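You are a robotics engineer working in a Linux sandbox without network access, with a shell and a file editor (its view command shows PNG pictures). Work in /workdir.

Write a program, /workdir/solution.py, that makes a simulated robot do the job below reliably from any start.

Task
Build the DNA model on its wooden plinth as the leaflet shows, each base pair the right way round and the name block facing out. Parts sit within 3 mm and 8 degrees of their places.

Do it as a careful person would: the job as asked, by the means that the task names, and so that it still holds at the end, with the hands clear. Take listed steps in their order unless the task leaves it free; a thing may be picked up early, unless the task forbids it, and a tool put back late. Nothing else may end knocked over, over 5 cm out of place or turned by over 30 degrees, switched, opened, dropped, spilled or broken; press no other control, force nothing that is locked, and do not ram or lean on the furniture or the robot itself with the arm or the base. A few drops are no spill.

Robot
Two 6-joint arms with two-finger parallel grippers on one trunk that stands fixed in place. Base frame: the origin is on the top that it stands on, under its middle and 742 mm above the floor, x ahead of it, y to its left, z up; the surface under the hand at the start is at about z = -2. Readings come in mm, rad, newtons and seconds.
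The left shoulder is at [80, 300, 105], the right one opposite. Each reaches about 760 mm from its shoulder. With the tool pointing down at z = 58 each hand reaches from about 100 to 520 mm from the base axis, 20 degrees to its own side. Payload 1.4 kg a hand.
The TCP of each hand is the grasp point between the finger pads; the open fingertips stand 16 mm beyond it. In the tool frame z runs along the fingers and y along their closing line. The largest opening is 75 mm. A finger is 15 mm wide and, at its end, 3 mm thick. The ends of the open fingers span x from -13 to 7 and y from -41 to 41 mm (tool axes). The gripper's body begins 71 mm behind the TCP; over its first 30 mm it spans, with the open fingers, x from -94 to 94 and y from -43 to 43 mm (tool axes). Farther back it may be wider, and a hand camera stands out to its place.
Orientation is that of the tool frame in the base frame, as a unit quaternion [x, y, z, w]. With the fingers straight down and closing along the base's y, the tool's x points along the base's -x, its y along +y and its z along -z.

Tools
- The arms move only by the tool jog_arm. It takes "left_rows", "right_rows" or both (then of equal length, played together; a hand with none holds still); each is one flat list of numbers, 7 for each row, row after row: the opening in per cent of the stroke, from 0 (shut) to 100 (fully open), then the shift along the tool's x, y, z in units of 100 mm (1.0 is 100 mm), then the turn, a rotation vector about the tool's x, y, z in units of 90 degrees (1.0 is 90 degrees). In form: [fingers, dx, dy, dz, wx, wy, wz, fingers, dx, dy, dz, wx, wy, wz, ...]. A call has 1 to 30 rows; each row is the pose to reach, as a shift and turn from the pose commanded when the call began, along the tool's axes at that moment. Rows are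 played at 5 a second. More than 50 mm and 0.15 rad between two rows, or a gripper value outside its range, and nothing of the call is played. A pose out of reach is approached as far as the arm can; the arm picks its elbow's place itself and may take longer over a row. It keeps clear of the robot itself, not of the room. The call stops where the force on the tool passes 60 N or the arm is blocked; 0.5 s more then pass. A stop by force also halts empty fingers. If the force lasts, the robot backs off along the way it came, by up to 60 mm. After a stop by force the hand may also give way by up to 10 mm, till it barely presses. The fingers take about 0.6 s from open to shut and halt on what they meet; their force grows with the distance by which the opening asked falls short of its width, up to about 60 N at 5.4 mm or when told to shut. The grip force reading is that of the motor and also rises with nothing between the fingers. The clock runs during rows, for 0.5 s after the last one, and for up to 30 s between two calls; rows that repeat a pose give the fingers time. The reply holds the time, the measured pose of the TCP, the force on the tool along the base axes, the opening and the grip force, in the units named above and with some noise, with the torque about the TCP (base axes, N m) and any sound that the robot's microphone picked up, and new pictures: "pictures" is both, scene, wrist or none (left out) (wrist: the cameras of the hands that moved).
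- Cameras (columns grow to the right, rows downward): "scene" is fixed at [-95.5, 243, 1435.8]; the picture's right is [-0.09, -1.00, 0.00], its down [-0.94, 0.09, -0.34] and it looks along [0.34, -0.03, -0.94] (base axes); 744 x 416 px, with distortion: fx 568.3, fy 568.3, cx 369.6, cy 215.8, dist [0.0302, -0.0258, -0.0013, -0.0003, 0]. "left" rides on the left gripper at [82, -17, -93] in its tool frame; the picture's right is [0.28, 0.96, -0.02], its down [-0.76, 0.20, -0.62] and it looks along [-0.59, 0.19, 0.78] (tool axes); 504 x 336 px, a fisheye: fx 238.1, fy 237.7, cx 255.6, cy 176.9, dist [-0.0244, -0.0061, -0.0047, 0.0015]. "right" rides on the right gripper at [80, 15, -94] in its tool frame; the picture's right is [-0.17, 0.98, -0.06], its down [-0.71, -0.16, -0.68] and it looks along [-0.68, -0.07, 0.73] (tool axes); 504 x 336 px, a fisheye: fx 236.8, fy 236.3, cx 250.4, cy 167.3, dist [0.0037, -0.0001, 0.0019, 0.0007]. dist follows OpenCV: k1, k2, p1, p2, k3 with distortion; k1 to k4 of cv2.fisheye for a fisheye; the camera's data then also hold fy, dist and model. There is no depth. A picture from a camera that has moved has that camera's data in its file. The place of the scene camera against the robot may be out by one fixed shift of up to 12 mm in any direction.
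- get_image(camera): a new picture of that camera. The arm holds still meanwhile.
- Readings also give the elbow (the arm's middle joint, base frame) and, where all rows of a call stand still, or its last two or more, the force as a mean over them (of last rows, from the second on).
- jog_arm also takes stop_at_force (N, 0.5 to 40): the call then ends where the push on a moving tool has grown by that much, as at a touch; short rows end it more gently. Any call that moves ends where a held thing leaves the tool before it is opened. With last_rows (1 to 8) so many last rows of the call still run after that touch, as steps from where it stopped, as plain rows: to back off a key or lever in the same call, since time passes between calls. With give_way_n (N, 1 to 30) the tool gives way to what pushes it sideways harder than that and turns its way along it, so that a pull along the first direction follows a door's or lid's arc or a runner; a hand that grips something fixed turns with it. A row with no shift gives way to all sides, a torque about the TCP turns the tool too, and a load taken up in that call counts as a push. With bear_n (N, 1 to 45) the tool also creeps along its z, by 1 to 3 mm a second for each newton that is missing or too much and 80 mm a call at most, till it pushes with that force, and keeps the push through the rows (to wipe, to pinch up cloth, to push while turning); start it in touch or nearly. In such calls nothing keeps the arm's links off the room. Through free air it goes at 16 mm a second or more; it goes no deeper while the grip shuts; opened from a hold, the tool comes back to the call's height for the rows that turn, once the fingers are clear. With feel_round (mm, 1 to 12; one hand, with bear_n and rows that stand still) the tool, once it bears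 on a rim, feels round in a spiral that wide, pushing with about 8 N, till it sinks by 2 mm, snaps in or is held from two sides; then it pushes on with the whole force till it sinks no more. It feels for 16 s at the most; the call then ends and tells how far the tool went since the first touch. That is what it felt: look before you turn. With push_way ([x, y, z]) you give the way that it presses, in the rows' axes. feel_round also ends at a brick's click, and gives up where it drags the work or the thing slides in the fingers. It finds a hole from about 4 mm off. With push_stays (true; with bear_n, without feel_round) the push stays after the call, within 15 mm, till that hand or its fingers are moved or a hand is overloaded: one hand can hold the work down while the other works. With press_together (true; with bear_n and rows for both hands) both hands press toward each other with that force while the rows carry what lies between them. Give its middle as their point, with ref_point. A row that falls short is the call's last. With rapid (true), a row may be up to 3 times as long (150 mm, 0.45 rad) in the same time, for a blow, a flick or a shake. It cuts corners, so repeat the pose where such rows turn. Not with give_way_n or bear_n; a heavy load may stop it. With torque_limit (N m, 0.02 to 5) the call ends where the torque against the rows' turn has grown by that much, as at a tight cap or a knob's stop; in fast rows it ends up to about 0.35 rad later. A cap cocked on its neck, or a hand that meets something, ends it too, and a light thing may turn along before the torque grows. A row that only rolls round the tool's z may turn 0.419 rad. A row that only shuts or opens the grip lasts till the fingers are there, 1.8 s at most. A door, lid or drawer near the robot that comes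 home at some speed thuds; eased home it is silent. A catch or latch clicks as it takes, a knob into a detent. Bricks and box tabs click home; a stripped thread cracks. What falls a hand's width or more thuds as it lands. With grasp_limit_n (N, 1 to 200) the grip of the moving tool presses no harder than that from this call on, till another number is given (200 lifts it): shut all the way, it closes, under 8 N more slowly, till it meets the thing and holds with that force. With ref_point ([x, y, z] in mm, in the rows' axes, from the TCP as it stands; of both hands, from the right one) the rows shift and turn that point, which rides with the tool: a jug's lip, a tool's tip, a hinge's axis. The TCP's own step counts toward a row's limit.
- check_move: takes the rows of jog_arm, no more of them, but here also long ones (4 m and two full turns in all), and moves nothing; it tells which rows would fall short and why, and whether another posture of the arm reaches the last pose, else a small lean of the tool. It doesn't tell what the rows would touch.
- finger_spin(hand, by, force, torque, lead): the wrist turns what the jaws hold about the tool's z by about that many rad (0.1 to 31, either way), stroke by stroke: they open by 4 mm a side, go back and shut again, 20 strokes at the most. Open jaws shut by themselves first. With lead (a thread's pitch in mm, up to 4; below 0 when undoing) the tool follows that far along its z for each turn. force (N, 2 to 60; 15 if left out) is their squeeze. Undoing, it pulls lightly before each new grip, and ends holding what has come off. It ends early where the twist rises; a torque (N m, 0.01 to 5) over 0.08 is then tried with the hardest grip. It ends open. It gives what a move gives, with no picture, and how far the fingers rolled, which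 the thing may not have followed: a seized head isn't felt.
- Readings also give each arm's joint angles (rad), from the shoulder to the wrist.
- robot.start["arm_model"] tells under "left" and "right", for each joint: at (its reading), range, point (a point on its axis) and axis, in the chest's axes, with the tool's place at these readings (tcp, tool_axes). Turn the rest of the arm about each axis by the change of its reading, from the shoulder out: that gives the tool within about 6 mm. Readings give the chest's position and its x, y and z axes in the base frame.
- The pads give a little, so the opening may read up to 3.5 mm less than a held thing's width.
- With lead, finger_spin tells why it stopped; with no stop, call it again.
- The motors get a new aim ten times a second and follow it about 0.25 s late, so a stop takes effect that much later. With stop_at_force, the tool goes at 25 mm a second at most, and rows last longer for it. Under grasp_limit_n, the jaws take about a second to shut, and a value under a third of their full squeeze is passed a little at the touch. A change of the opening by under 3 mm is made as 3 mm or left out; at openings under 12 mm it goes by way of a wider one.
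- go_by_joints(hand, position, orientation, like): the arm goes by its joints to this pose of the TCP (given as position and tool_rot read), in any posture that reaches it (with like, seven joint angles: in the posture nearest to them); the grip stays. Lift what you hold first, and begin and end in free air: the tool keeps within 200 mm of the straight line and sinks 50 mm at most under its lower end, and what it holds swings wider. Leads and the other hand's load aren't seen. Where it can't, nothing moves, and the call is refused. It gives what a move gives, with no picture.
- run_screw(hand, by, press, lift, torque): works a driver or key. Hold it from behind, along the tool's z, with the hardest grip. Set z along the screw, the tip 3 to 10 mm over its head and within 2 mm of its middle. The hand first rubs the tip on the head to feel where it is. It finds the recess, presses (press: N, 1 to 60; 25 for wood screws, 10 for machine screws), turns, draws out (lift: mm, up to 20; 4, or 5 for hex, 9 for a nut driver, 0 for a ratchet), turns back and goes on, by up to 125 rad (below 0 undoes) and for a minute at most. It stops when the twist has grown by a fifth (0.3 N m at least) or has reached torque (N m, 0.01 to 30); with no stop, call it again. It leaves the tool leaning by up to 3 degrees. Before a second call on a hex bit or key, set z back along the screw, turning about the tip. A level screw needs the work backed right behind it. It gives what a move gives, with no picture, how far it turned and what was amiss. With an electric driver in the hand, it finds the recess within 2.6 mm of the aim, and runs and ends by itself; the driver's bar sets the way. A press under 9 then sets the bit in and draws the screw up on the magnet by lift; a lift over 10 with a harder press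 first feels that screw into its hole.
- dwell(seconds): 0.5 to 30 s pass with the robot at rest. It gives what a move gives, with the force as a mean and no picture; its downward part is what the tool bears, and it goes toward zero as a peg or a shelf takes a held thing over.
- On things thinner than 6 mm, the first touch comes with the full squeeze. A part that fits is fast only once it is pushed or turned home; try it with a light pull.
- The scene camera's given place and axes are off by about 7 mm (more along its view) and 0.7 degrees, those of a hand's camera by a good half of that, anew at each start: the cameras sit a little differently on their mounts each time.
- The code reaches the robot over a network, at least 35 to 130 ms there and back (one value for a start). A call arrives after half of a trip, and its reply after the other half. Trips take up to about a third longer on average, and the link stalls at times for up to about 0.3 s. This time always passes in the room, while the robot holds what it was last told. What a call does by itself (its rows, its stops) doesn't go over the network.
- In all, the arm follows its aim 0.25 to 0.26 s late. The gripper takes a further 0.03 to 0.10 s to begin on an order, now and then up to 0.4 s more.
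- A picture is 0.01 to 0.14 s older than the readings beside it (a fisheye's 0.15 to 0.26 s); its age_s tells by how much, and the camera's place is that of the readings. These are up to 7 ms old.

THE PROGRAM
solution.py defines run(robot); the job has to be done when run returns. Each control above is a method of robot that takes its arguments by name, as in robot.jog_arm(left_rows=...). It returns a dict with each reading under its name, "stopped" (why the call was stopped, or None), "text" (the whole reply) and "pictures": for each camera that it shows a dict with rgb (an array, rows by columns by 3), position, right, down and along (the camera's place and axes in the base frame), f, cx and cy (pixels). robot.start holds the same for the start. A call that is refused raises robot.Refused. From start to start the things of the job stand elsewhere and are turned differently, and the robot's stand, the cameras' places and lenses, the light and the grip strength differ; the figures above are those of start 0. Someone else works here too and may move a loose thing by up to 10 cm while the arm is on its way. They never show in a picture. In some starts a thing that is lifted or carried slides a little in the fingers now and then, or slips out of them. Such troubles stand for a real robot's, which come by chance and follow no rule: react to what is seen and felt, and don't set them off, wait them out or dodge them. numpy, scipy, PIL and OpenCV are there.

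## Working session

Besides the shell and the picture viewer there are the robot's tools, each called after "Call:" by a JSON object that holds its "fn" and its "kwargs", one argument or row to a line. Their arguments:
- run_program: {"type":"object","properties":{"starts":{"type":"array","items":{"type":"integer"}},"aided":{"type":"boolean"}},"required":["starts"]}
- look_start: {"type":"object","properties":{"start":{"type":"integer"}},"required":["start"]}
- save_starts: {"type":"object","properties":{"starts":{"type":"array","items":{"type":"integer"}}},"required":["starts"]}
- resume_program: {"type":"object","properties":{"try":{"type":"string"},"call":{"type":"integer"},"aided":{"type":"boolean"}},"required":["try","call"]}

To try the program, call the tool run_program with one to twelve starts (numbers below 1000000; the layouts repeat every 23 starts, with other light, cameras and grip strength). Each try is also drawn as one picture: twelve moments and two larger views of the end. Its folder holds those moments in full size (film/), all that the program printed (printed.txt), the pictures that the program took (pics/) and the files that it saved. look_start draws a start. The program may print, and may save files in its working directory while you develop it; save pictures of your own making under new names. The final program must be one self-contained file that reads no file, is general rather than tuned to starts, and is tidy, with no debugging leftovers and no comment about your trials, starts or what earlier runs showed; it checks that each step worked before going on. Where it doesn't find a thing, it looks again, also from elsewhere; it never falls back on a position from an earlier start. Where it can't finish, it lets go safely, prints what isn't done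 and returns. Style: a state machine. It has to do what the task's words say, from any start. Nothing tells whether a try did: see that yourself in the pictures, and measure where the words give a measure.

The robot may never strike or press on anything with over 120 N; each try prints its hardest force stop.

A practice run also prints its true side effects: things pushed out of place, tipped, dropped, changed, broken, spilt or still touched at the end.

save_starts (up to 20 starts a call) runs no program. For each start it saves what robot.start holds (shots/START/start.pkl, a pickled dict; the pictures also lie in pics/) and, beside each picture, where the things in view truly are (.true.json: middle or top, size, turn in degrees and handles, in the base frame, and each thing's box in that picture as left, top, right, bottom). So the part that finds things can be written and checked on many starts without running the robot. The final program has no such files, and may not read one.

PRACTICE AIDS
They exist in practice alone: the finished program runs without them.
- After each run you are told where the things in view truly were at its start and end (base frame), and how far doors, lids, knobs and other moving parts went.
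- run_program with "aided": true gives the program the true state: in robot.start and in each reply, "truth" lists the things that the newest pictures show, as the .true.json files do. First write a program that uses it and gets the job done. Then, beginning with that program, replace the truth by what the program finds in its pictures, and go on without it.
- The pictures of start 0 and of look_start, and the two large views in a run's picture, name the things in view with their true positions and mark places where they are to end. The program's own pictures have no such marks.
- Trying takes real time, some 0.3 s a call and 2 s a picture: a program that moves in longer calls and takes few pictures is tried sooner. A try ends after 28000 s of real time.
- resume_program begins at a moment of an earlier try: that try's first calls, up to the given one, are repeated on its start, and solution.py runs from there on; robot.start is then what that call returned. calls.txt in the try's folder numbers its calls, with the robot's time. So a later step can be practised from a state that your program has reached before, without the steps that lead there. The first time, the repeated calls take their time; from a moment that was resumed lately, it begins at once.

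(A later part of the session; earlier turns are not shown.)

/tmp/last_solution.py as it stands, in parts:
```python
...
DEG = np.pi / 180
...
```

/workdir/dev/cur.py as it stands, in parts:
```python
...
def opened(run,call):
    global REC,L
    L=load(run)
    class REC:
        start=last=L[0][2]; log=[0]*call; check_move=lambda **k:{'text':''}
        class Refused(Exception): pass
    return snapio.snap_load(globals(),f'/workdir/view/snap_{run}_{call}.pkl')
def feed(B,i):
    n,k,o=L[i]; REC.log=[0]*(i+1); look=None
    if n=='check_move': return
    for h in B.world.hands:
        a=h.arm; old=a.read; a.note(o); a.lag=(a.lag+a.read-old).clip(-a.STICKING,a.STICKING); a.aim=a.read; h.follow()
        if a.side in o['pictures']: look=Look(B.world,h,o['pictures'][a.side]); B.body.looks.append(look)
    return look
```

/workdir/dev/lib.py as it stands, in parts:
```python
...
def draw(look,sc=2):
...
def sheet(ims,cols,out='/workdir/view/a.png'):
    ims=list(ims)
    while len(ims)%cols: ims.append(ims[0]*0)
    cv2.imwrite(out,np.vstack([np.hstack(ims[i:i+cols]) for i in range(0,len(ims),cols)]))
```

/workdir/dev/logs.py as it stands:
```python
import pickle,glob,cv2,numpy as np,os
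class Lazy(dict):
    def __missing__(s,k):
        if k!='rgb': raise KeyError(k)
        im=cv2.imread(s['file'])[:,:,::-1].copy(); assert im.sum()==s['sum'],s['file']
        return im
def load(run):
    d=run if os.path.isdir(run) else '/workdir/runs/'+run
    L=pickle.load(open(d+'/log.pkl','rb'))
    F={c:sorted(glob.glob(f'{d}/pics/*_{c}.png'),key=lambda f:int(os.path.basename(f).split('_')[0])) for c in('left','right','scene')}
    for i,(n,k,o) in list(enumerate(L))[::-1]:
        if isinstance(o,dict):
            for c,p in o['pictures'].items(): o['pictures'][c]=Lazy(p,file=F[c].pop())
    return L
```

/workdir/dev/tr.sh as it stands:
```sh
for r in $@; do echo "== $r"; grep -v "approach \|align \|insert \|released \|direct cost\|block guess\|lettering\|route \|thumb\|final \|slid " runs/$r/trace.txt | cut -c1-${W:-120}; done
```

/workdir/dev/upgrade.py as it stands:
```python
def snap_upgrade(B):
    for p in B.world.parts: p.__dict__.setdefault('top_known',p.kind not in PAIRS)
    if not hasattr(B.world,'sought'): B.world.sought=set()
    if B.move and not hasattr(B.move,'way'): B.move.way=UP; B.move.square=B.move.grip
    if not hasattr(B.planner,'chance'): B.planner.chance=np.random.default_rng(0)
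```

```bash
cd /workdir && cat src/j_leaflet.py; for r in 71 72 74 75; do sh dev/tr.sh 024_start$r | grep -v "SEARCH\|-> rung\|-> base\|harness drop" | cut -c1-90; done
```

```text
# ---------------------------------------------------------------------------
# What takes several pictures to find: the leaflet's board and the pale name block
# ---------------------------------------------------------------------------

BOARD_LEAN = 30 * DEG
BOARD = Shape([(np.array(rectangle(0, 190, -200, 200, 0) + rectangle(143, 150, -200, 200, 250)), WHITE)])
# Its coloured drawings, to the left of its middle and up its slope.
DRAWINGS = np.array([(152, 216), (74, 209), (-2, 206), (-75, 202), (-150, 198), (154, 117), (78, 115),
                     (2, 115), (-75, 114), (-151, 112), (157, 29), (78, 25), (-16, 36), (-131, 48)])


def colourfulness(rgb):
    return (5.3 - 6 * rgb.min(-1) / np.maximum(rgb.max(-1), 0.05)).clip(0, 1)


def find_leaflet(world, looks):
    """The board's pose and size that put colour on its drawings and none beside them."""
    side = np.r_[DRAWINGS[:, 0], DRAWINGS[:, 0] + 39, DRAWINGS[:, 0] - 39]
    slope = np.tile(DRAWINGS[:, 1], 3)
    probes = np.c_[slope * np.sin(BOARD_LEAN), side, slope * np.cos(BOARD_LEAN)]
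    weights = np.repeat([1.0, -0.5, -0.5], len(DRAWINGS)) / len(DRAWINGS)
    corner, cell, counts = np.array([300, -620, world.floor]), 8.0, np.array([80, 155, 30])
    cells = corner + cell * np.indices(counts).reshape(3, counts[0], -1).transpose(1, 2, 0)
    colour, views = 0.0, 1.0
    for look in looks:
        seen, rgb = look.sample(cells)
        colour, views = colour + seen * colourfulness(rgb), views + seen
    colour = (colour / views).reshape(counts)

    chance = np.random.default_rng(0)
    guesses = chance.uniform((380, -400, -0.45, 0.9), (700, 400, 0.45, 1.2), (60000, 4))
    for reach in (8, 5, 3, 0):
        T = poses(about(2, guesses[:, 2]), np.c_[guesses[:, :2], np.full(len(guesses), corner[2])])
        places = (apply(T, probes * guesses[:, 3, None, None]) - corner) / cell
        scores = map_coordinates(colour, places.transpose(2, 0, 1), order=1) @ weights
        best = np.argsort(-scores)[:60]
        found = (T[best[0]], guesses[best[0], 3], scores[best[0]])
        guesses = np.repeat(guesses[best], 50, axis=0)
        guesses += chance.normal(size=guesses.shape) * reach * (1, 1, 0.005, 0.004)
    return found


def block_guesses(world, looks):
    """The places where edges like those of the name block's top show best, and how well."""
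    cell, size = 1.5, world.size
    corner = np.array([0, -850, world.floor + BLOCK.shape.high[2] * size])
    cells = corner + cell * np.indices((480, 1130, 1))[..., 0].transpose(1, 2, 0)
    edges, views = np.zeros(cells.shape[:2], complex), np.full(cells.shape[:2], 0.7)
    for look in looks:
        middle = (look.camera()[:2, 3] - corner[:2]) / cell
        near = tuple(slice(max(int(m - 340), 0), int(m + 340)) for m in middle)
        seen, rgb = look.sample(cells[near])
        shade = np.log(cv2.GaussianBlur(rgb.mean(2), (0, 0), 0.7).clip(0.05))
        slope = cv2.Sobel(shade, -1, 0, 1) / 8 + 1j * cv2.Sobel(shade, -1, 1, 0) / 8
        pale = cv2.erode((1 - colourfulness(rgb)) * (shade > -1.4), np.ones((5, 5), np.uint8))
        edges[near] += seen * pale * slope ** 2 / (np.abs(slope) ** 2 + 0.05 ** 2)
        views[near] += seen
    edges /= views
    half = BLOCK.shape.high[:2] * size
    offsets = cell * (np.indices((65, 65)).transpose(1, 2, 0) - 32)
    best, best_yaw = np.zeros(views.shape), np.zeros(views.shape)
    for yaw in np.arange(0, 180, 4) * DEG:
        outside, score = np.abs(offsets @ about(2, yaw)[:2, :2]) - half, 1.0
        along = (edges * np.exp(-2j * yaw)).real.astype(np.float32)
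        for axis, evidence in enumerate((along, -along)):
            line = np.exp(-(outside[..., axis] / 1.5) ** 2)
            edge = line * (outside[..., 1 - axis] < -1)
            blank = line * (np.abs(outside[..., 1 - axis] - 9) < 4) + 0.1 * (outside.max(2) < -4.5)
            shown = cv2.filter2D(evidence.clip(0), -1, edge / edge.sum() - blank / blank.sum())
            score = score * np.sqrt(shown.clip(0))
        best, best_yaw = np.maximum(best, score), np.where(score > best, yaw, best_yaw)
    best *= world.is_open(cells[..., :2].reshape(-1, 2)).reshape(best.shape)
    for _ in range(6):
        peak = np.unravel_index(best.argmax(), best.shape)
        yield shift(*cells[peak][:2], world.floor) @ turn(z=best_yaw[peak]), best[peak]
        best[np.linalg.norm(cells - cells[peak], axis=2) < 14] = 0.0


def find_block(world, looks, ruled_out):
    """The name block's pose, or None."""
    found, best = None, 0.035
    loose = np.diag(spread((1.5, 1.5, 0.5), (0.2, 0.2, 2)) ** 2)
    for guess, score in block_guesses(world, looks):
        to_board = BOARD.distance(apply(inverse(world.leaflet[0]), guess[None, :3, 3]) / world.leaflet[1])
        if to_board < 20 or any(np.linalg.norm(guess[:2, 3] - place) < 8 for place in ruled_out):
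            continue
        fits = [Fit(look.picture, [(BLOCK.shape, inverse(look.camera()) @ guess, world.size), *look.seen_scene],
                    0, look.camera()[2, :3], loose) for look in looks]
        score *= sum((fit.quality - 0.4) * fit.count for fit in fits) / (30 + sum(fit.count for fit in fits))
        DEBUG("block guess", guess[:2, 3], score)
        if score > best:
            found, best = guess, score
    return found


# The strokes of the name on the block, in half millimetres.
NAME = ([(8, 1), (8, 18), (16, 18), (21, 13), (21, 6), (16, 1), (8, 1)], [(27, 18), (27, 1), (39, 18), (39, 1)],
        [(45, 18), (53, 1), (61, 18)], [(48, 12), (58, 12)])


def lettering(look, block):
    """The long side (-1 or 1) that the block turns to the camera, and whether the name is on it.

    The answer is None where the picture leaves a doubt.
    """
    def strokes(shade, blur):
        shade = cv2.GaussianBlur(shade.astype(np.float32), (0, 0), blur)
        return shade - cv2.blur(shade, (13, 1))

    eye = apply(inverse(block.pose()), look.hand.camera.pose()[:3, 3])
    side = np.sign(eye[1])
    x, z = np.meshgrid(-side * np.arange(-22, 22, 0.5), np.arange(18.5, 3.5, -0.5))
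    pixels, shown = look.shown(block, np.c_[x.ravel(), np.full(x.size, side * BLOCK.shape.high[1]), z.ravel()])
    face = strokes(np.log(look.picture.sample(pixels.reshape(*x.shape, 2)).mean(2).clip(0.02)), 1.2)
    name = strokes(cv2.polylines(np.ones((20, 70)), [np.array(line) for line in NAME], False, 0, 2), 1.9)
    match = (cv2.matchTemplate(face, name, cv2.TM_CCOEFF_NORMED).clip(0)
             * cv2.matchTemplate(face, name, cv2.TM_CCOEFF)).max() / (name ** 2).sum()
    plain_to_see = shown.mean() > 0.8 and abs(eye[1]) * 190 ** 2 > 0.25 * np.linalg.norm(eye) ** 3
    DEBUG("lettering", side, float(match), shown.mean(), eye)
    return side, True if match > 0.15 else False if match < 0.05 and plain_to_see else None


def slot_in(look, cap):
    """The turn of the slot in the cap's underside, and how well a dark slot matches the picture."""
    T, size = inverse(look.hand.camera.pose()) @ cap.pose(), look.world.size
    grid = np.mgrid[-26:26.1:0.5, -26:26.1:0.5, 0:1][..., 0].transpose(1, 2, 0)
    shade = look.picture.sample(look.picture.pixels(apply(T, grid * size))).mean(2)
    shade = cv2.GaussianBlur(shade.astype(float), (0, 0), 1.2)
    face = grid[26:-26, 26:-26]
    disc = (np.linalg.norm(face, axis=2) < 12.5) / (np.linalg.norm(face, axis=2) < 12.5).sum()
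    variance = cv2.filter2D(shade ** 2, -1, disc) - cv2.filter2D(shade, -1, disc) ** 2
    matches = {}
    for yaw in np.arange(-90, 90, 2) * DEG:
        outside = ((np.abs(face @ about(2, yaw))[..., :2] - (8.3, 5.4)).max(2) / 0.8).clip(-1, 1)
        pattern = outside - (outside * disc).sum()
        match = cv2.filter2D(shade, -1, pattern * disc) / np.sqrt((pattern ** 2 * disc).sum() * (variance + 1e-5))
        matches[yaw] = match[26:-26, 26:-26].max()
    return max(matches.items(), key=lambda item: item[1])


== 024_start71
[9] t=28 MOVE right name block [ 581. -513.   -8.] -> name block w 15.5 lean -25
  [11] LOSE cap [ 545. -444.   -8.] 6 
  [11] ADD cap [ 541. -439.   -6.] 0.02 
  [33] LOSE cap [ 541. -440.   -6.] 8 
  [33] ADD cap [ 544. -443.   -6.] 0.01 
  HARNESS DROP 73 A-T pair 3 13 [ 327. -369.   85.]
  [73] LOSE A-T pair [ 326. -352.   79.] 19 
  [75] ADD A-T pair [ 334. -411.   -6.] 0.00 
  [91] ADD A-T pair [ 459. -388.   -6.] 0.04 
  HARNESS DROP 110 G-C pair 5 13 [ 421. -233.  136.]
  [110] LOSE G-C pair [ 402. -225.  121.] 33 
  [112] ADD G-C pair [ 461. -236.   -6.] 0.04 
  HARNESS DROP 134 rung 25 27 [ 299. -199.  145.]
  [141] LOSE rung [ 301. -191.   93.] 50 
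Setback: the rung is not where it was
  [145] ADD rung [ 339. -315.    9.] 85.77 
  [147] rescue cost 4.70 
[147] t=312 MOVE right rung [ 340. -315.    8.] -> RESCUE tilt 86 w 15.5 lean -66
  [152] refuge [220.   0.] 15.55 8.99 
  [157] LOSE rung [221.  -0.   1.] 6 
  [158] ADD rung [221.  -6.  -7.] 0.08 
  [199] relay cost 3.55 direct inf ideal 1.14 
[199] t=438 MOVE right G-C pair [ 453. -492.   -7.] -> [ 320. -560.] w 20.9 lean -10
  [244] LOSE A-T pair [ 458. -388.   -7.] 1 
  [299] relay cost 3.53 direct inf ideal 1.40 
[299] t=653 MOVE right A-T pair [ 441. -414.   -7.] -> [ 340. -540.] w 20.9 lean -5
  HARNESS DROP 333 rung 16 24 [264. -58. 238.]
  TEXT 333 heard: thud
  [333] LOSE rung [272. -88. 208.] 12 
  [337] ADD rung [331. -37.  -6.] 0.10 
  [337] relay cost 2.44 direct 9.76 ideal 0.30 
[337] t=736 MOVE right rung [331. -37.  -7.] -> [220.   0.] w 15.5 lean 0
  [363] relay cost 3.38 direct inf ideal 1.33 
[363] t=794 MOVE right G-C pair [ 333. -379.   -7.] -> [ 380. -420.] w 20.9 lean 0
  [388] relay cost 3.11 direct inf ideal 0.36 
[388] t=848 MOVE right cap [ 544. -444.   -7.] -> [ 400. -380.] w 28.3 lean -25
  [397] slot 76.00 0.99 
[404] t=892 MOVE right cap [ 400. -379.   -7.] -> cap w 28.3 lean -15
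  [435] inspect [128, 29, 20, 12, 41, 21, 62, 48, 59, 35, 41, 20, 53, 19, 61, 36, 49, 37, 
The model is built.
== 024_start72
[9] t=27 MOVE right name block [ 617. -546.   -8.] -> name block w 15.4 lean -25
Setback: the jaws do not get around the name block
[18] t=45 MOVE right name block [ 618. -545.   -8.] -> name block w 15.5 lean -25
  [20] LOSE name block [ 618. -546.   -8.] 8 
Setback: the name block is not where it was
  [26] ADD name block [ 536. -499.   -8.] 0.00 
[28] t=68 MOVE right name block [ 538. -500.   -8.] -> name block w 15.5 lean -10
  [30] LOSE A-T pair [ 447. -500.   -8.] 8 
  [30] ADD A-T pair [ 452. -497.   -7.] 0.16 
  [30] LOSE G-C pair [ 470. -427.   -8.] 8 
  [30] ADD G-C pair [ 473. -424.   -8.] 0.01 
  [30] LOSE cap [ 457. -718.   -8.] 14 
  [30] ADD cap [ 460. -715.   -8.] 0.02 
  [32] LOSE A-T pair [ 450. -497.   -8.] 2 
  [32] ADD A-T pair [ 457. -494.   -8.] 0.07 
  [32] LOSE G-C pair [ 473. -424.   -8.] 2 
  [32] ADD G-C pair [ 479. -421.   -8.] 0.12 
  [32] LOSE G-C pair [ 291. -580.   -8.] 6 
  [32] ADD G-C pair [ 303. -575.   -8.] 0.09 
Setback: the jaws do not get around the name block
  [37] LOSE rung [ 292. -704.   -8.] 11 
  [37] ADD rung [ 303. -699.   -8.] 0.05 
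  [37] LOSE cap [ 459. -716.   -8.] 1 
  [37] ADD cap [ 467. -713.   -8.] 0.01 
[37] t=92 MOVE right name block [ 547. -495.   -8.] -> name block w 15.6 lean -15
  [56] LOSE G-C pair [ 478. -422.   -8.] 9 
  [56] ADD G-C pair [ 469. -426.   -8.] 0.04 
  [56] ADD cap [ 757. -164.   -8.] 0.01 
  [61] ADD plinth [ 357. -190.   -9.] 0.08 
  [61] LOSE A-T pair [ 455. -494.   -8.] 9 
  [61] ADD A-T pair [ 446. -499.   -8.] 0.03 
  [61] LOSE cap [ 758. -164.   -8.] 1 
  [69] LOSE rung [ 301. -699.   -8.] 5 
  [69] ADD rung [ 291. -703.   -8.] 0.03 
  [70] LOSE cap [ 465. -714.   -8.] 5 
  [84] LOSE G-C pair [ 300. -575.   -8.] 16 
  [84] ADD G-C pair [ 290. -580.   -8.] 0.03 
  [84] ADD cap [ 455. -718.   -8.] 0.01 
  HARNESS DROP 170 rung 6 24 [ 353. -575.  106.]
  [170] LOSE rung [ 358. -543.   76.] 6 
  [172] ADD rung [ 346. -596.   -9.] 0.07 
  HARNESS DROP 193 G-C pair 11 15 [ 372. -209.  171.]
  [193] LOSE G-C pair [ 359. -199.  151.] 42 
  [195] ADD G-C pair [ 332. -297.   -9.] 0.01 
  [195] face down 0.008865982 [ 79.44  -6.06 290.52] 
  [197] rescue cost 14.30 
[197] t=429 MOVE right G-C pair [ 332. -297.   -1.] -> RESCUE tilt 179 w 21.0 lean -33
  [200] LOSE G-C pair [ 328. -296.    4.] 3 
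  [200] ADD G-C pair [ 332. -297.   -8.] 0.06 
  [200] face down 0.014991698 [ -4.12 -11.26 139.19] 
Setback: the G-C pair is not where it was
  [202] LOSE G-C pair [ 332. -297.   -1.] 1 
  [202] ADD G-C pair [ 332. -297.   -8.] 0.08 
  [202] face down 0.013973671 [-17.59 -12.04 171.01] 
  [204] rescue cost 20.75 
[204] t=447 MOVE right G-C pair [ 332. -297.   -1.] -> RESCUE tilt 180 w 21.0 lean -35
  [206] LOSE A-T pair [ 249. -400.   -9.] 40 
  [206] ADD A-T pair [ 243. -401.   -8.] 0.16 
  [207] LOSE G-C pair [ 290. -580.   -9.] 35 
  [207] ADD G-C pair [ 287. -577.   -8.] 0.04 
  [209] refuge [220. -20.] 88.25 36.97 
  [213] LOSE G-C pair [220. -20.  25.] 6 
  [214] ADD G-C pair [239. -20.  -8.] 0.06 
  [218] face down 0.019315166 [ 88.92 -40.18 159.01] 
  [218] rescue cost 11.05 
[218] t=485 MOVE left G-C pair [238. -19.  -0.] -> RESCUE tilt 180 w 20.9 lean 40
  [223] refuge [200. -40.] 68.66 39.83 
  [227] LOSE G-C pair [202. -42.  35.] 6 
  [228] ADD G-C pair [217. -20.  -8.] 0.01 
  HARNESS DROP 284 rung 7 21 [437. -14. 144.]
  [284] LOSE rung [432. -18. 119.] 57 
  [290] LOSE A-T pair [ 245. -401.   -8.] 12 
  [290] ADD A-T pair [ 249. -400.   -8.] 0.03 
  [294] relay cost 3.03 direct 9.60 ideal 0.45 
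[294] t=648 MOVE left rung [499. 182.  -8.] -> [360.  60.] w 9.7 lean -15
  [298] ADD rung [448.  54.  -8.] 0.05 
  [303] ADD plinth [ 355. -193.   -8.] 0.15 
  HARNESS DROP 316 rung 20 34 [347. -33. 206.]
  TEXT 316 heard: thud
  [316] LOSE rung [351. -51. 180.] 41 
  [318] ADD rung [336. -11.  14.] 85.78 
  [322] rescue cost 3.81 
[322] t=713 MOVE right rung [338.  -8.   7.] -> RESCUE tilt 86 w 15.5 lean 48
  [329] refuge [ 280. -540.] 0.00 0.00 
  HARNESS DROP 342 rung 13 19 [ 340. -270.  217.]
  TEXT 342 heard: thud
  [342] LOSE rung [ 343. -241.  182.] 9 
  [344] ADD rung [ 300. -303.   -8.] 0.03 
  HARNESS DROP 378 rung 17 35 [ 339. -300.  223.]
  TEXT 378 heard: thud
  [378] LOSE rung [ 343. -289.  199.] 9 
  [380] ADD rung [ 360. -347.   -8.] 0.01 
  [408] relay cost 2.89 direct 16.48 ideal 0.51 
[408] t=915 MOVE left rung [423. 301.  -8.] -> [360.  60.] w 9.7 lean 0
  [448] relay cost 4.94 direct inf ideal 0.49 
[448] t=996 MOVE right cap [ 453. -717.   -8.] -> [ 340. -520.] w 28.3 lean -30
  [461] slot 58.00 0.95 
[469] t=1049 MOVE right cap [ 340. -519.   -8.] -> cap w 28.3 lean -15
  [493] inspect [105, 0, 0, 0, 4, 0, 0, 0, 20, 0, 54, 12, 57, 20, 61, 47, 60, 36, 67, 69, 
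The model is built.
== 024_start74
[9] t=25 MOVE right name block [ 322. -635.   -5.] -> name block w 15.1 lean 10
  HARNESS DROP 28 rung 11 16 [ 256. -218.   93.]
  [28] LOSE rung [ 245. -222.   66.] 12 
  [30] ADD rung [ 350. -209.   -6.] 0.01 
  HARNESS DROP 67 rung 6 10 [ 248. -238.  112.]
  [67] LOSE rung [ 232. -233.   80.] 19 
  [69] ADD rung [ 278. -239.   14.] 0.03 
  [71] rescue cost 2.82 
[71] t=150 MOVE right rung [ 278. -239.   14.] -> RESCUE tilt 2 w 15.1 lean 6
  [76] refuge [320. -40.] 0.00 0.00 
  HARNESS DROP 100 A-T pair 5 17 [ 333. -388.   96.]
  [100] LOSE A-T pair [ 322. -377.   90.] 31 
  [102] ADD A-T pair [ 358. -408.   -5.] 0.02 
  HARNESS DROP 122 rung 26 28 [ 227. -236.  124.]
  [129] LOSE rung [ 223. -231.   74.] 16 
Setback: the rung is not where it was
  [131] ADD rung [ 255. -142.   10.] 16.21 
  [133] rescue cost 2.15 
[133] t=293 MOVE left rung [ 255. -140.    6.] -> RESCUE tilt 15 w 9.5 lean -0
  [140] refuge [200. -40.] 0.00 0.00 
  HARNESS DROP 154 rung 7 13 [ 208. -158.  135.]
  TEXT 154 heard: thud
  [154] LOSE rung [ 213. -178.  106.] 9 
  [156] ADD rung [ 204. -128.   -6.] 0.01 
  [170] LOSE A-T pair [ 217. -542.   -6.] 27 
  [170] ADD A-T pair [ 218. -548.   -6.] 0.03 
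  HARNESS DROP 256 A-T pair 12 20 [ 273. -295.  194.]
  TEXT 256 heard: thud
  [256] LOSE A-T pair [ 268. -279.  181.] 27 
  [260] ADD A-T pair [ 382. -417.   -6.] 0.02 
  [292] relay cost 6.28 direct 29.63 ideal 3.50 
[292] t=637 MOVE right A-T pair [ 382. -417.   -6.] -> [260.   0.] w 20.4 lean 0
  HARNESS DROP 312 A-T pair 11 15 [ 241. -186.  205.]
  [312] LOSE A-T pair [ 228. -222.  189.] 18 
  [316] ADD A-T pair [297. -44.  13.] 90.88 
  [320] rescue cost 3.14 
[320] t=700 MOVE right A-T pair [304. -44.   5.] -> RESCUE tilt 89 w 7.7 lean -0
  [325] refuge [300. -20.] 24.30 14.01 
  [329] LOSE A-T pair [301. -21.   7.] 6 
  [330] ADD A-T pair [294. -23.  -5.] 0.26 
  [334] face down 0.009386925 [ -8.21  58.32 162.94] 
  [334] rescue cost 13.23 
[334] t=735 MOVE left A-T pair [295. -24.   2.] -> RESCUE tilt 180 w 20.4 lean 38
  [339] refuge [300.  40.] 75.00 40.07 
  [343] LOSE A-T pair [301.  39.  38.] 6 
  [344] ADD A-T pair [276.  22.  -6.] 0.02 
  [374] relay cost 13.42 direct 29.37 ideal 5.57 
[374] t=826 MOVE right A-T pair [ 217. -542.   -6.] -> [280. -40.] w 20.4 lean 0
  HARNESS DROP 395 A-T pair 11 15 [ 229. -185.  223.]
  TEXT 395 heard: thud
  [395] LOSE A-T pair [ 224. -220.  209.] 41 
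  [399] ADD A-T pair [270.  31.  -5.] 0.02 
  [399] face down 0.014894819 [ 73.66  49.22 205.2 ] 
  [401] rescue cost 11.08 
[401] t=889 MOVE left A-T pair [270.  32.   2.] -> RESCUE tilt 180 w 20.4 lean 43
  [406] refuge [300.  40.] 70.49 39.30 
  [410] LOSE A-T pair [301.  40.  35.] 6 
  [411] ADD A-T pair [277.  24.  -5.] 0.06 
  [427] relay cost 2.67 direct 10.33 ideal 0.53 
[427] t=952 MOVE left rung [392. 241.  -6.] -> [240.   0.] w 15.1 lean 0
  [446] LOSE cap [ 229. -417.   -6.] 57 
  [446] ADD cap [ 231. -416.   -6.] 0.00 
  TEXT 454 right hand would fall short: row 25, 26 (row 25: the arm would meet the robot's
  [454] relay cost 4.73 direct 13.75 ideal 1.67 
[454] t=1008 MOVE right G-C pair [ 128. -419.   -6.] -> [ 120. -640.] w 20.4 lean 25
  [477] relay cost 1.89 direct inf ideal 0.62 
[477] t=1052 MOVE right cap [ 230. -417.   -6.] -> [ 380. -440.] w 27.6 lean 0
  [486] slot -80.00 0.97 
[493] t=1091 MOVE right cap [ 379. -439.   -6.] -> cap w 27.6 lean -25
  TEXT 518 right hand out of reach, approached as far as the arm can: row 9 (row 9: the ar
  TEXT 522 right hand out of reach, approached as far as the arm can: row 3 (row 3: the ar
Setback: the cap's gap does not show
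  [553] inspect [167, 34, 43, 23, 49, 31, 48, 65, 69, 75, 74, 48, 45, 15, 59, 23, 53, 30, 
The model is built.
== 024_start75
  [9] relay cost 3.47 direct 10.26 ideal 0.67 
[9] t=25 MOVE right name block [ 434. -141.   -3.] -> [140.  60.] w 16.3 lean 0
[19] t=45 MOVE left name block [140.  61.  -3.] -> name block w 16.3 lean 0
  HARNESS DROP 120 rung 5 23 [381. 376. 119.]
  [120] LOSE rung [380. 370. 101.] 35 
  [122] ADD rung [388. 381.  -3.] 0.03 
  HARNESS DROP 129 rung 11 16 [306. 254. 164.]
  TEXT 129 heard: thud
  [129] LOSE rung [300. 233. 135.] 14 
  [131] ADD rung [314. 315.  -3.] 0.07 
  HARNESS DROP 138 rung 14 19 [317. 216. 169.]
  [138] LOSE rung [307. 213. 135.] 6 
  [140] ADD rung [437. 196.  19.] 142.96 
  [142] rescue cost 10.50 
[142] t=298 MOVE right rung [437. 197.  20.] -> RESCUE tilt 142 w 7.9 lean 35
  [149] refuge [160.  40.] 67.70 55.01 
  TEXT 152 the right forearm leant on something, up to 6 N
  TEXT 153 the right forearm leant on something, up to 6 N
  [153] LOSE rung [159.  39.  54.] 6 
  TEXT 154 the right forearm leant on something, up to 10 N
  [154] ADD rung [213.  83.  15.] 85.52 
  [158] rescue cost 3.46 
[158] t=348 MOVE right rung [213.  84.  13.] -> RESCUE tilt 86 w 16.3 lean 43
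  [165] refuge [160.  40.] 0.00 0.00 
  [186] LOSE cap [ 474. -101.   -3.] 27 
  [186] ADD cap [474. -99.  -4.] 0.03 
  HARNESS DROP 191 G-C pair 12 15 [294. 193. 170.]
  [195] LOSE rung [160.  40.  -3.] 7 
  [195] ADD rung [146.  33.  -3.] 0.01 
  [195] LOSE A-T pair [386. -95.  -3.] 48 
  [195] ADD A-T pair [387. -98.  -3.] 0.03 
  [195] ADD G-C pair [181.  74.  -3.] 0.03 
  [197] LOSE G-C pair [296. 207. 111.] 53 
Setback: the G-C pair is not where it was
  HARNESS DROP 206 G-C pair 8 17 [256.  72. 151.]
  TEXT 206 heard: thud
  [206] LOSE G-C pair [277.  90. 144.] 41 
  [208] ADD G-C pair [252.  62.  -3.] 0.02 
  HARNESS DROP 215 G-C pair 14 18 [291. 187. 191.]
  [221] ADD G-C pair [213.  37.  -3.] 0.02 
  [221] LOSE G-C pair [295. 207. 111.] 30 
Setback: the G-C pair is not where it was
Setback: the jaws do not get around the G-C pair
Setback: the jaws do not get around the G-C pair
  [318] ADD G-C pair [192. -25.  -3.] 0.03 
  [327] LOSE G-C pair [212.  40.  -3.] 14 
  HARNESS DROP 355 rung 13 24 [388. 377. 204.]
  TEXT 355 heard: thud
  [355] LOSE rung [380. 362. 180.] 24 
  [357] ADD rung [402. 390.  -3.] 0.01 
  [370] relay cost 8.19 direct inf ideal 5.59 
[370] t=808 MOVE left A-T pair [481.  80.  -3.] -> [320.  20.] w 21.9 lean -20
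  [427] relay cost 3.04 direct inf ideal 0.95 
[427] t=931 MOVE right cap [ 473. -101.   -3.] -> [280. -20.] w 29.7 lean -10
  [438] slot 10.00 0.97 
[445] t=975 MOVE left cap [279. -19.  -3.] -> cap w 29.7 lean -25
  HARNESS DROP 454 cap 17 20 [289. 191. 265.]
  TEXT 454 heard: thud
  [479] LOSE cap [294. 206. 228.] 54 
Setback: the cap is not where it was
  [485] ADD cap [196. 132.  -3.] 0.01 
  [485] relay cost 4.06 direct inf ideal 1.36 
[485] t=1068 MOVE left cap [196. 132.  -3.] -> [180. -20.] w 29.7 lean 10
  [496] slot -8.00 0.98 
[503] t=1113 MOVE left cap [179. -19.  -3.] -> cap w 29.7 lean 25
  [533] inspect [38, 23, 22, 12, 19, 6, 46, 43, 66, 34, 43, 43, 63, 15, 33, 28, 29, 30, 50
The model is built.
```

```bash
cd /workdir && sed -n 1,75p runs/024_start72/trace.txt | grep -v "block guess" | cut -c1-150; cat dev/cur.py dev/snap.py; ls runs/024_start72/pics | head -50 | tr '\n' ' '
```

```text
  [9] lettering 1.00 0.01 1.00 [121.76 154.08  73.22] 
  [9] direct cost 25.64 ideal 0.76 
[9] t=27 MOVE right name block [ 617. -546.   -8.] -> name block w 15.4 lean -25
  [11] slid name block 0.33 0.74 [ -4.4  -10.77   0.74] [-0.29  0.21  0.06] 
  [11] approach [-11.06  -0.04  38.36] F [-3.1  1.3 -0.6] q 0.74/82 -!
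  [12] slid name block 0.36 0.80 [ 5.62 -8.72  3.34] [-0.08 -0.09  0.1 ] 
  [12] approach [-2.29 -6.62  2.32] F [-4.4  1.3 -0.1] q 0.80/99 -!
  [13] approach [-2.6  -3.46 -4.4 ] F [ 0.7 -0.8 -0.5] q 0.89/90 -!
  [14] approach [ 0.25 -0.98 -5.  ] F [-1.3  0.8 -0.8] q 0.96/98 -!
  [15] approach [2.98 2.56 3.43] F [-2.2  0.6  0.7] q 0.91/106 -!
Setback: the jaws do not get around the name block
  [18] direct cost 38.79 ideal 0.75 
[18] t=45 MOVE right name block [ 618. -545.   -8.] -> name block w 15.5 lean -25
  [20] LOSE name block [ 618. -546.   -8.] 8 
Setback: the name block is not where it was
  [22] SEARCH ['name block'] 
  [24] SEARCH ['name block'] 
  [26] ADD name block [ 536. -499.   -8.] 0.00 
  [28] lettering 1.00 0.00 1.00 [ 72.02 102.57 140.68] 
  [28] direct cost 5.39 ideal 0.75 
[28] t=68 MOVE right name block [ 538. -500.   -8.] -> name block w 15.5 lean -10
  [30] slid name block 0.15 0.80 [ 0.42 -8.85 -0.34] [-0.03 -0.01  0.94] 
  [30] LOSE A-T pair [ 447. -500.   -8.] 8 
  [30] ADD A-T pair [ 452. -497.   -7.] 0.16 
  [30] LOSE G-C pair [ 470. -427.   -8.] 8 
  [30] ADD G-C pair [ 473. -424.   -8.] 0.01 
  [30] LOSE cap [ 457. -718.   -8.] 14 
  [30] ADD cap [ 460. -715.   -8.] 0.02 
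  [30] approach [-6.37 -2.8  36.76] F [-5.1  1.3 -1.1] q 0.80/124 -!
  [31] slid name block 0.09 0.84 [ 0.24 -6.63  0.29] [-0.02  0.01 -0.39] 
  [31] approach [-12.03  -7.27  -2.86] F [-0.8  1.  -0.9] q 0.84/121 -!
  [32] LOSE A-T pair [ 450. -497.   -8.] 2 
  [32] ADD A-T pair [ 457. -494.   -8.] 0.07 
  [32] LOSE G-C pair [ 473. -424.   -8.] 2 
  [32] ADD G-C pair [ 479. -421.   -8.] 0.12 
  [32] LOSE G-C pair [ 291. -580.   -8.] 6 
  [32] ADD G-C pair [ 303. -575.   -8.] 0.09 
  [32] approach [ 2.56  1.16 -6.25] F [ 1.6 -0.9  0.1] q 0.79/161 -!
  [33] approach [1.7  1.27 5.59] F [-2.6  1.1 -1. ] q 0.83/115 -!
  [34] approach [1.77 0.6  4.35] F [-1.3  0.9 -1.1] q 0.88/106 -!
Setback: the jaws do not get around the name block
  [37] LOSE rung [ 292. -704.   -8.] 11 
  [37] ADD rung [ 303. -699.   -8.] 0.05 
  [37] LOSE cap [ 459. -716.   -8.] 1 
  [37] ADD cap [ 467. -713.   -8.] 0.01 
  [37] direct cost 9.97 ideal 0.75 
[37] t=92 MOVE right name block [ 547. -495.   -8.] -> name block w 15.6 lean -15
  [39] approach [-2.28 -3.27 32.66] F [-1.2  0.9  0.4] q 0.88/111 -!
  [40] slid name block 0.24 0.80 [-3.12  6.77 -0.15] [ 0.05 -0.07  0.16] 
  [40] approach [ 4.62  3.3  -0.55] F [ 2.3 -0.4  0.4] q 0.80/168 -!
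  [41] approach [3.32 2.88 0.04] F [ 1.8 -0.1  0.4] q 0.84/162 -!
  [42] approach [-0.43 -1.07 -2.15] F [ 2.2 -0.6  0.7] q 0.82/101 -!
  [48] align [0.68 0.38 8.85] [-0.33 -0.28  0.11] F [-0.5 -0.9  0.8] q 0.96/107 0.88/634
  [49] align [ 0.28 -1.31  7.3 ] [-0.39 -0.02  0.19] F [0.8 0.2 0. ] q 0.93/100 0.86/609
  [50] align [-0.26  0.43  7.33] [0.21 0.28 0.16] F [ 1.1  0.8 -0.4] q 0.94/80 0.88/630
  [52] insert -3.00 [0.21 0.08 0.91] [-0.1   0.04 -0.12] F [ 0.  -0.4  4.1] q 0.87/70 0.87/604
  [54] released [0.1  0.73 0.02] [-0.23  0.3   1.47] [  0.1 -50.8] F [-0.3  0.1 -0.9] q 0.84/77 0.90/645
  [54] direct cost 0.82 ideal 0.07 
[54] t=125 MOVE right rung [ 484. -214.   -8.] -> rung 1 w 15.6 lean -5
  [56] LOSE G-C pair [ 478. -422.   -8.] 9 
  [56] ADD G-C pair [ 469. -426.   -8.] 0.04 
  [56] ADD cap [ 757. -164.   -8.] 0.01 
  [56] approach [ 0.59  3.36 35.16] F [-1.1  0.2 -0.7] q 0.98/323 -!
  [57] approach [-1.79 -0.74  0.44] F [0.2 1.1 0.5] q 0.84/324 -!
  [61] ADD plinth [ 357. -190.   -9.] 0.08 
  [61] LOSE A-T pair [ 455. -494.   -8.] 9 
  [61] ADD A-T pair [ 446. -499.   -8.] 0.03 
  [61] LOSE cap [ 758. -164.   -8.] 1 
  [62] align [ 1.    0.51 10.94] [-0.06  0.05 -0.19] F [ 0.5 -0.2 -0.9] q 0.92/283 0.84/560
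# exec this: current source + helpers to load snapshots and feed logged calls
import os,sys,glob,time,io
os.environ['OMP_NUM_THREADS']=os.environ['OPENBLAS_NUM_THREADS']='1'
sys.path.insert(0,'/workdir/dev')
from logs import load
import snapio
for f in sorted(glob.glob('/workdir/src/*.py'))+['/workdir/dev/rec.py','/workdir/dev/upgrade.py']: exec(compile(open(f).read(),f,'exec'))
_s=open('/workdir/dev/lib.py').read(); exec(_s[_s.index('def draw'):])
def opened(run,call):
    global REC,L
    L=load(run)
    class REC:
        start=last=L[0][2]; log=[0]*call; check_move=lambda **k:{'text':''}
        class Refused(Exception): pass
    return snapio.snap_load(globals(),f'/workdir/view/snap_{run}_{call}.pkl')
def feed(B,i):
    n,k,o=L[i]; REC.log=[0]*(i+1); look=None
    if n=='check_move': return
    for h in B.world.hands:
        a=h.arm; old=a.read; a.note(o); a.lag=(a.lag+a.read-old).clip(-a.STICKING,a.STICKING); a.aim=a.read; h.follow()
        if a.side in o['pictures']: look=Look(B.world,h,o['pictures'][a.side]); B.body.looks.append(look)
    return look
# snap.py RUN call...: pickles the Builder as it is just before each of these calls is made
import sys,io; sys.path.insert(0,'/workdir/dev')
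import replay as rp, snapio, os
run=sys.argv[1]; calls=list(map(int,sys.argv[2:])); GG={}
old=rp.Replay.__getattr__
def ga(s,n):
    f=old(s,n)
    def g(**k):
        if s.i+1 in calls: snapio.snap_save(GG['G'],s,f'/workdir/view/snap_{os.path.basename(run)}_{s.i+1}.pkl')
        return f(**k)
    return g
rp.Replay.__getattr__=ga; sys.stdout=io.StringIO()
rp.replay(run,upto=max(calls)-1,hook=lambda G,R,l:GG.update(G=G))
000_left.json 000_left.png 000_right.json 000_right.png 000_scene.json 000_scene.png 003_left.json 003_left.png 003_right.json 003_right.png 005_left.json 005_left.png 005_right.json 005_right.png 006_left.json 006_left.png 006_right.json 006_right.png 008_left.json 008_left.png 008_right.json 008_right.png 009_left.json 009_left.png 009_right.json 009_right.png 012_right.json 012_right.png 015_right.json 015_right.png 016_right.json 016_right.png 018_right.json 018_right.png 019_right.json 019_right.png 020_right.json 020_right.png 022_right.json 022_right.png 024_right.json 024_right.png 027_right.json 027_right.png 029_right.json 029_right.png 032_right.json 032_right.png 035_right.json 035_right.png 
```

```bash
cd /workdir && time python dev/snap.py runs/024_start72 11 20 30 && cat > /tmp/a.py <<'E'
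exec(open('dev/cur.py').read())
B=opened('024_start72',11)
for i,(n,k,o) in enumerate(L[:45]):
    if isinstance(o,dict) and 'truth' in o:
        t=[x for x in o['truth'] if 'block' in x['name']]
        if t: print(i,{a:t[0][a] for a in t[0] if a in('middle','turn_deg','turn')})
ims=[]
for i in range(11,16): ims.append(draw(feed(B,i),1.0))
B=opened('024_start72',20); ims.append(draw(feed(B,20),1.0))
B=opened('024_start72',30)
for i in range(30,33): ims.append(draw(feed(B,i),1.0))
sheet(ims,3)
E
python /tmp/a.py 2>&1 | grep -v "LOSE\|ADD" | tail -50
```

```text
1 {}
2 {}
3 {}
4 {}
5 {}
6 {}
7 {}
8 {}
9 {}
10 {}
11 {}
12 {}
13 {}
14 {}
15 {}
16 {}
17 {}
18 {}
19 {}
20 {}
21 {}
22 {}
23 {}
24 {}
25 {}
26 {}
27 {}
28 {}
29 {}
30 {}
31 {}
32 {}
33 {}
34 {}
35 {}
36 {}
37 {}
38 {}
39 {}
40 {}
41 {}
42 {}
43 {}
44 {}
  [11] slid name block 0.22 0.73 [ -4.36 -10.75   0.8 ] [-0.29  0.24  0.03] 
  [12] slid name block 0.21 0.57 [ 1.73 -8.18  0.46] [-0.02 -0.01  0.14] 
  [14] slid name block 0.67 0.90 [4.53 1.05 1.78] [-0.14 -0.05  0.14] 
  [15] slid name block 0.68 0.85 [-2.19  1.61  0.75] [-0.01 -0.    0.56] 
  [30] slid name block 0.15 0.79 [ 0.43 -8.86 -0.33] [-0.03 -0.01  0.94] 
  [31] slid name block 0.09 0.84 [ 0.32 -6.78  0.26] [-0.01  0.02 -0.42] 
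real	0m16.425s
user	0m16.016s
sys	0m0.548s
```

View /workdir/view/a.png

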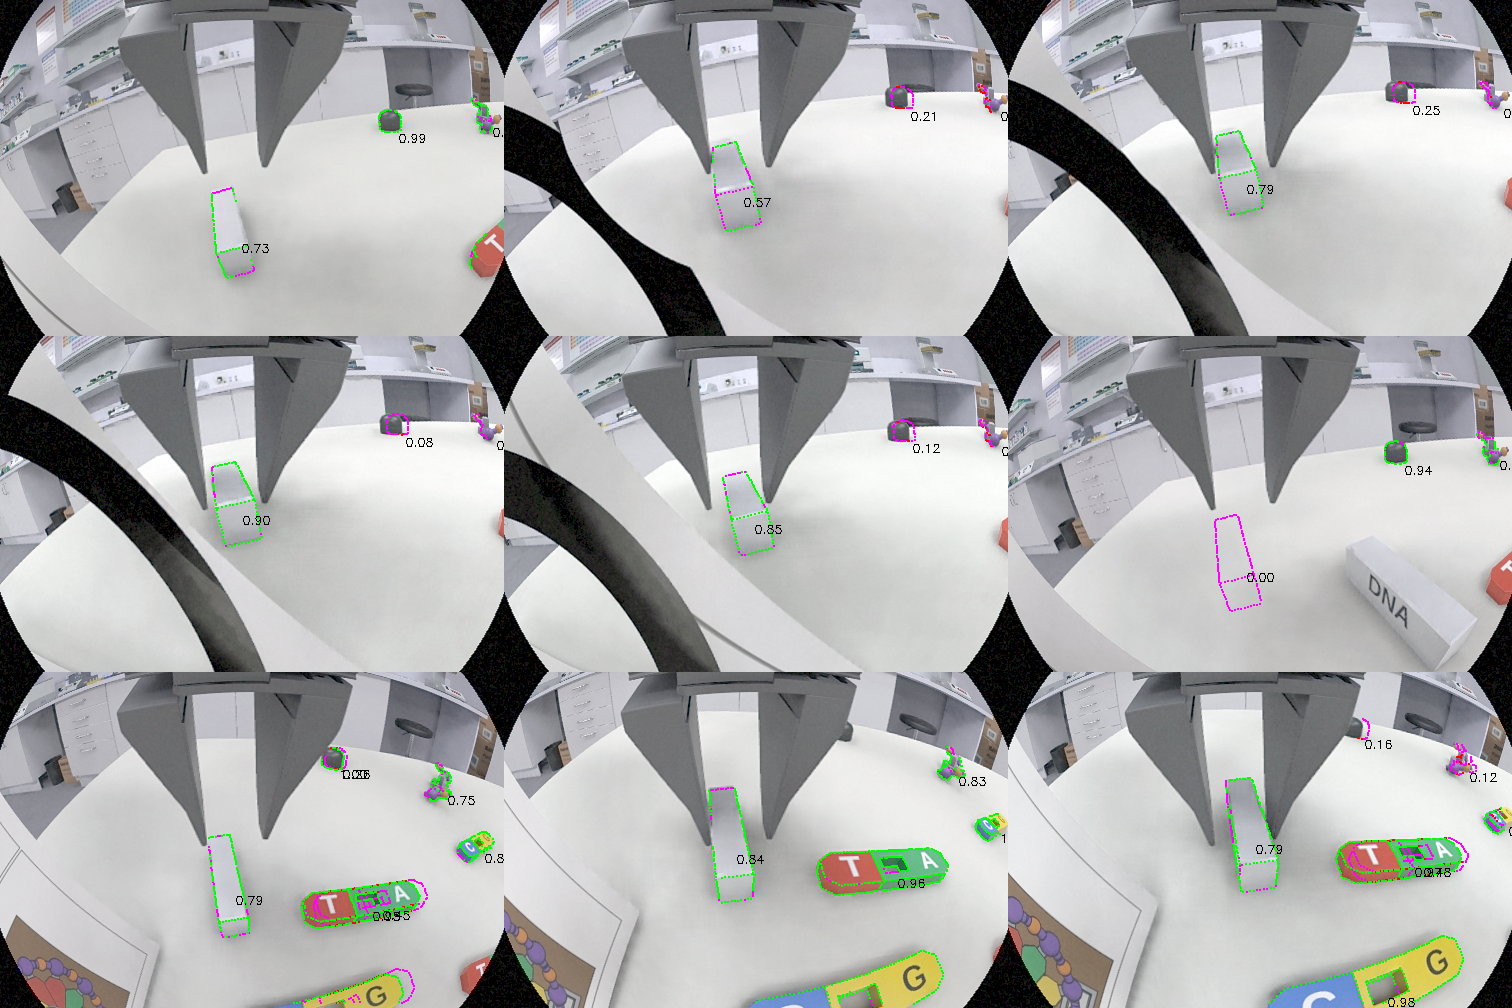

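```bash
cd /workdir && cat src/g_arm.py && python dev/snap.py runs/024_start72 160 && cat > /tmp/a.py <<'E'
exec(open('dev/cur.py').read())
for c in (11,20,30,160):
    B=opened('024_start72',c)
    for h in B.world.hands[1:]: print(c,h.arm.side,(h.linkage.values/DEG).reshape(3,6).round(2).tolist(), np.sqrt(np.diag(B.world.belief.covariance))[h.linkage.slot][6]/DEG)
for i,(n,k,o) in enumerate(L[:45]):
    if isinstance(o,dict) and 'right_joint angles' in o and n!='check_move':
        t=[x for x in o.get('truth',[]) if 'block' in x['name']]
        print(i,n,np.array(o['right_joint angles'])/DEG, t[0].get('middle_mm') if t else '')
print(t)
E
python /tmp/a.py 2>&1 | cut -c1-220
```

```text
# ---------------------------------------------------------------------------
# Driving an arm
# ---------------------------------------------------------------------------

FULL_GAP = 75.0
DOWN = np.diag([-1.0, 1.0, -1.0, 1.0])


class Arm:
    """Keeps one arm's readings and the posture it was last told, and turns postures into rows."""

    # Friction leaves each joint about this far short of its aim.
    STICKING = np.array([1.8, 4.8, 4.6, 4.5, 2.6, 2.3]) * 1e-3
    # How hard each joint pulls toward its aim, in N mm for a rad.
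    STIFFNESS = np.array([80, 80, 80, 10, 10, 10]) * 1e3

    def __init__(self, robot, side):
        self.robot, self.side = robot, side
        self.kin = Kinematics(robot.start, side)
        self.note(robot.start)
        self.aim, self.lag, self.opening = self.read, np.zeros(6), FULL_GAP
        self.in_step = False

    def note(self, reply):
        quaternion = reply[self.side + "_tool_rot"]
        self.tool = pose(Rotation.from_quat(quaternion).as_matrix(), reply[self.side + "_position"])
        self.read = self.kin.solve(self.tool)[0]
        self.gap, self.joint_angles = reply[self.side + "_finger_gap"], reply[self.side + "_joint angles"]
        self.force = np.array(reply[self.side + "_contact_force"], float)

    def get_in_step(self):
        """Rows count from the commanded pose; only a move to an absolute pose makes it known."""
        for margin in (0.05, 0.15, 0.3):
            posture = self.read.clip(self.kin.low + margin, self.kin.high - margin)
            T = self.kin.tool(posture)
            try:
                reply = self.robot.go_by_joints(
                    hand=self.side, position=T[:3, 3].tolist(), like=list(self.joint_angles),
                    orientation=Rotation.from_matrix(T[:3, :3]).as_quat().tolist())
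            except self.robot.Refused:
                continue
            self.note(reply)
            self.in_step = not reply["stopped"]
            self.aim = posture if self.in_step else self.read
            return

    def paced(self, postures, stride):
        """The way through the postures, in rows of at most stride mm that start and end gently."""
        corners = np.vstack([self.aim, postures])
        shares = np.linspace(0, 1, 9)[1:, None, None]
        fine = corners[:-1] + shares * np.diff(corners, axis=0)
        fine = np.vstack([self.aim, fine.transpose(1, 0, 2).reshape(-1, 6)])
        T = self.kin.tool(fine)
        step = np.maximum(np.linalg.norm(np.diff(T[:, :3, 3], axis=0), axis=1),
                          200 * np.linalg.norm(np.diff(T[:, :3, :3], axis=0), axis=(1, 2)))
        gone = np.r_[0.0, np.cumsum(step + 1e-9)]
        for count in itertools.count(1):
            speeds = np.minimum(np.arange(1, count + 1), np.arange(count, 0, -1)).clip(0, 3) / 3
            if speeds.sum() * stride >= gone[-1]:
                break
        marks = np.cumsum(speeds) / speeds.sum() * gone[-1]
        return list(np.transpose([np.interp(marks, gone, joint) for joint in fine.T]))

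    def bearing_down(self, posture, force):
        """How far beyond a posture the joints must aim for the TCP to push straight down."""
        return -force * self.kin.jacobian(posture, self.kin.tool(posture)[:3, 3])[2] / self.STIFFNESS

    def rows(self, script):
        back, rows, turned = inverse(self.kin.tool(self.aim)), [], np.zeros(3)
        for posture, opening in script:
            moved, shortest = to_twist(back @ self.kin.tool(posture)).reshape(2, 3)
            beyond_half_turn = np.linalg.norm(shortest - turned) > 4
            turned = shortest - 2 * np.pi * unit(shortest) if beyond_half_turn else shortest
            rows += [100 * opening / FULL_GAP, *moved / 100, *turned / (90 * DEG)]
        return [float(value) for value in rows]

    def barred(self, postures, opening):
        """Whether the robot's guard against meeting itself bars the "way" through postures, or its "goal"."""
        rows = self.rows([(posture, opening) for posture in postures[::-1 - len(postures) // 30][::-1]])
        text = self.robot.check_move(**{self.side + "_rows": rows})["text"]
        if "would meet" not in text:
            return None
        return "goal" if "no clear posture" in text else "way"

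    def played(self, script, reply):
        self.note(reply)
        for posture, self.opening in script:
            self.lag = (self.lag + posture - self.aim).clip(-self.STICKING, self.STICKING)
            self.aim = posture
        if reply["stopped"]:
            self.aim, self.in_step = self.read, False


def play(robot, scripts, look=False):
    """Plays a list of (posture, opening) on each arm at once, and returns the last reply."""
    length = max(len(script) for script in scripts.values())
    for first in range(0, length, 30):
        pieces = {arm: (script + script[-1:] * length)[first:min(first + 30, length)]
                  for arm, script in scripts.items()}
        call = {"pictures": "wrist"} if look and first + 30 >= length else {}
        reply = robot.jog_arm(**call, **{arm.side + "_rows": arm.rows(pieces[arm]) for arm in pieces})
        if "out of reach" in reply["text"]:
            reply = {**reply, "stopped": reply["stopped"] or "a row fell short"}
        for arm in pieces:
            arm.played(pieces[arm], reply)
        if reply["stopped"]:
            break
    return reply


11 right [[0.21, 0.46, -0.05, 4.02, 1.83, 1.06], [-0.17, -0.01, 0.03, -0.03, 0.0, -0.01], [0.0, 0.29, -0.02, 0.81, 0.0, 0.0]] 0.04859675254819647
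20 right [[0.17, 0.46, -1.14, 5.24, 1.1, 0.92], [-0.25, 0.01, 0.05, 0.03, -0.02, 0.03], [0.0, 0.64, -0.11, 0.95, 0.0, 0.0]] 0.033779883918617054
30 right [[0.08, 0.53, -1.18, 4.73, 1.62, 1.23], [-0.21, -0.01, 0.01, 0.11, -0.04, 0.02], [0.0, 0.61, -0.19, 1.46, 0.0, 0.0]] 0.026485082843453314
160 right [[0.06, 0.74, 0.09, 4.23, 1.88, 1.76], [-0.15, -0.02, 0.0, 0.02, -0.06, -0.05], [0.0, 0.48, -0.76, 1.31, 0.0, 0.0]] 0.009110922907413733
0 start [ 0.4  26.01  0.   73.68 81.47 89.73  0.4 ] None
1 go_by_joints [ 0.4  26.01  0.   73.68 81.47 89.73  0.4 ] None
2 go_by_joints [ 0.4  26.01  0.   73.68 81.47 89.73  0.4 ] None
3 jog_arm [34.89  3.78  0.   82.91 77.69 89.78  0.29] None
4 jog_arm [-34.38   3.61   0.    83.48  77.18  90.18   0.  ] None
5 jog_arm [-49.79 -15.81   0.   109.21  82.51  90.13  -0.11] None
6 jog_arm [ -0.11 -15.99   0.   109.49  82.79  89.9    0.29] None
7 jog_arm [ 50.19 -15.3    0.   108.98  82.22  90.01   0.69] None
9 jog_arm [-32.72  19.48   0.   108.58 -10.49  87.89   9.51] None
11 jog_arm [-22.4   57.41   0.    38.1   49.9  107.09  45.09] None
12 jog_arm [-21.49  67.21   0.    26.3   53.57 108.17  45.72] None
13 jog_arm [-21.08  68.01   0.    25.5   54.6  108.    46.41] None
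14 jog_arm [-21.2   66.29   0.    29.28  52.2  107.31  46.12] None
15 jog_arm [-20.8   65.37   0.    29.39  52.31 107.37  45.61] None
16 jog_arm [-21.72  64.69   0.    30.83  51.51 107.6   45.49] None
17 jog_arm [-21.72  64.69   0.    30.83  51.51 107.6   45.49] None
18 jog_arm [-21.89  64.11   0.    25.21  56.38 107.6   45.49] None
20 jog_arm [-22.    60.79   0.    33.58  51.91 108.    45.78] None
21 jog_arm [-22.    60.79   0.    33.58  51.91 108.    45.78] None
22 jog_arm [-21.77  62.11   0.    23.09  59.87 108.12  45.89] None
24 jog_arm [-22.52  39.42   0.    52.83  66.12  90.93  85.08] None
26 jog_arm [-18.39  29.68   0.    62.62  61.88  99.98 -85.2 ] None
28 jog_arm [-35.41  28.82   0.    80.5   28.02  55.58   1.2 ] None
30 jog_arm [-24.18  60.1    0.    28.82  75.92  95.8   42.63] None
31 jog_arm [-23.72  66.29   0.    24.81  75.97  95.68  42.23] None
32 jog_arm [-22.69  68.12   0.    21.89  76.32  95.51  42.91] None
33 jog_arm [-23.09  65.32   0.    24.98  75.29  96.03  42.91] None
34 jog_arm [-23.32  64.69   0.    26.59  74.31  95.91  42.8 ] None
35 jog_arm [-23.38  66.12   0.    25.61  74.89  95.68  42.4 ] None
36 jog_arm [-23.38  66.12   0.    25.61  74.89  95.68  42.4 ] None
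37 jog_arm [-23.72  61.19   0.    28.02  74.83  95.4   42.28] None
39 jog_arm [-22.4   62.91   0.    23.49  77.41  99.12  43.77] None
40 jog_arm [-22.12  60.39   0.    36.33  68.12  99.41  42.97] None
41 jog_arm [-22.8   59.19   0.    38.39  67.09  99.01  42.4 ] None
42 jog_arm [-23.38  57.7    0.    41.88  65.37  99.29  42.51] None
43 jog_arm [-23.38  57.52   0.    42.23  65.09  99.29  42.63] None
44 jog_arm [-23.2   60.5    0.    27.5   75.4   99.41  42.8 ] None
[{'name': 'name block', 'centre': [535.0, -508.0, 39.0], 'size': [68.0, 15.0, 19.0], 'yaw': 111.0, 'tilt': 1, 'foot_top_z': [29.0, 50.0]}]
```

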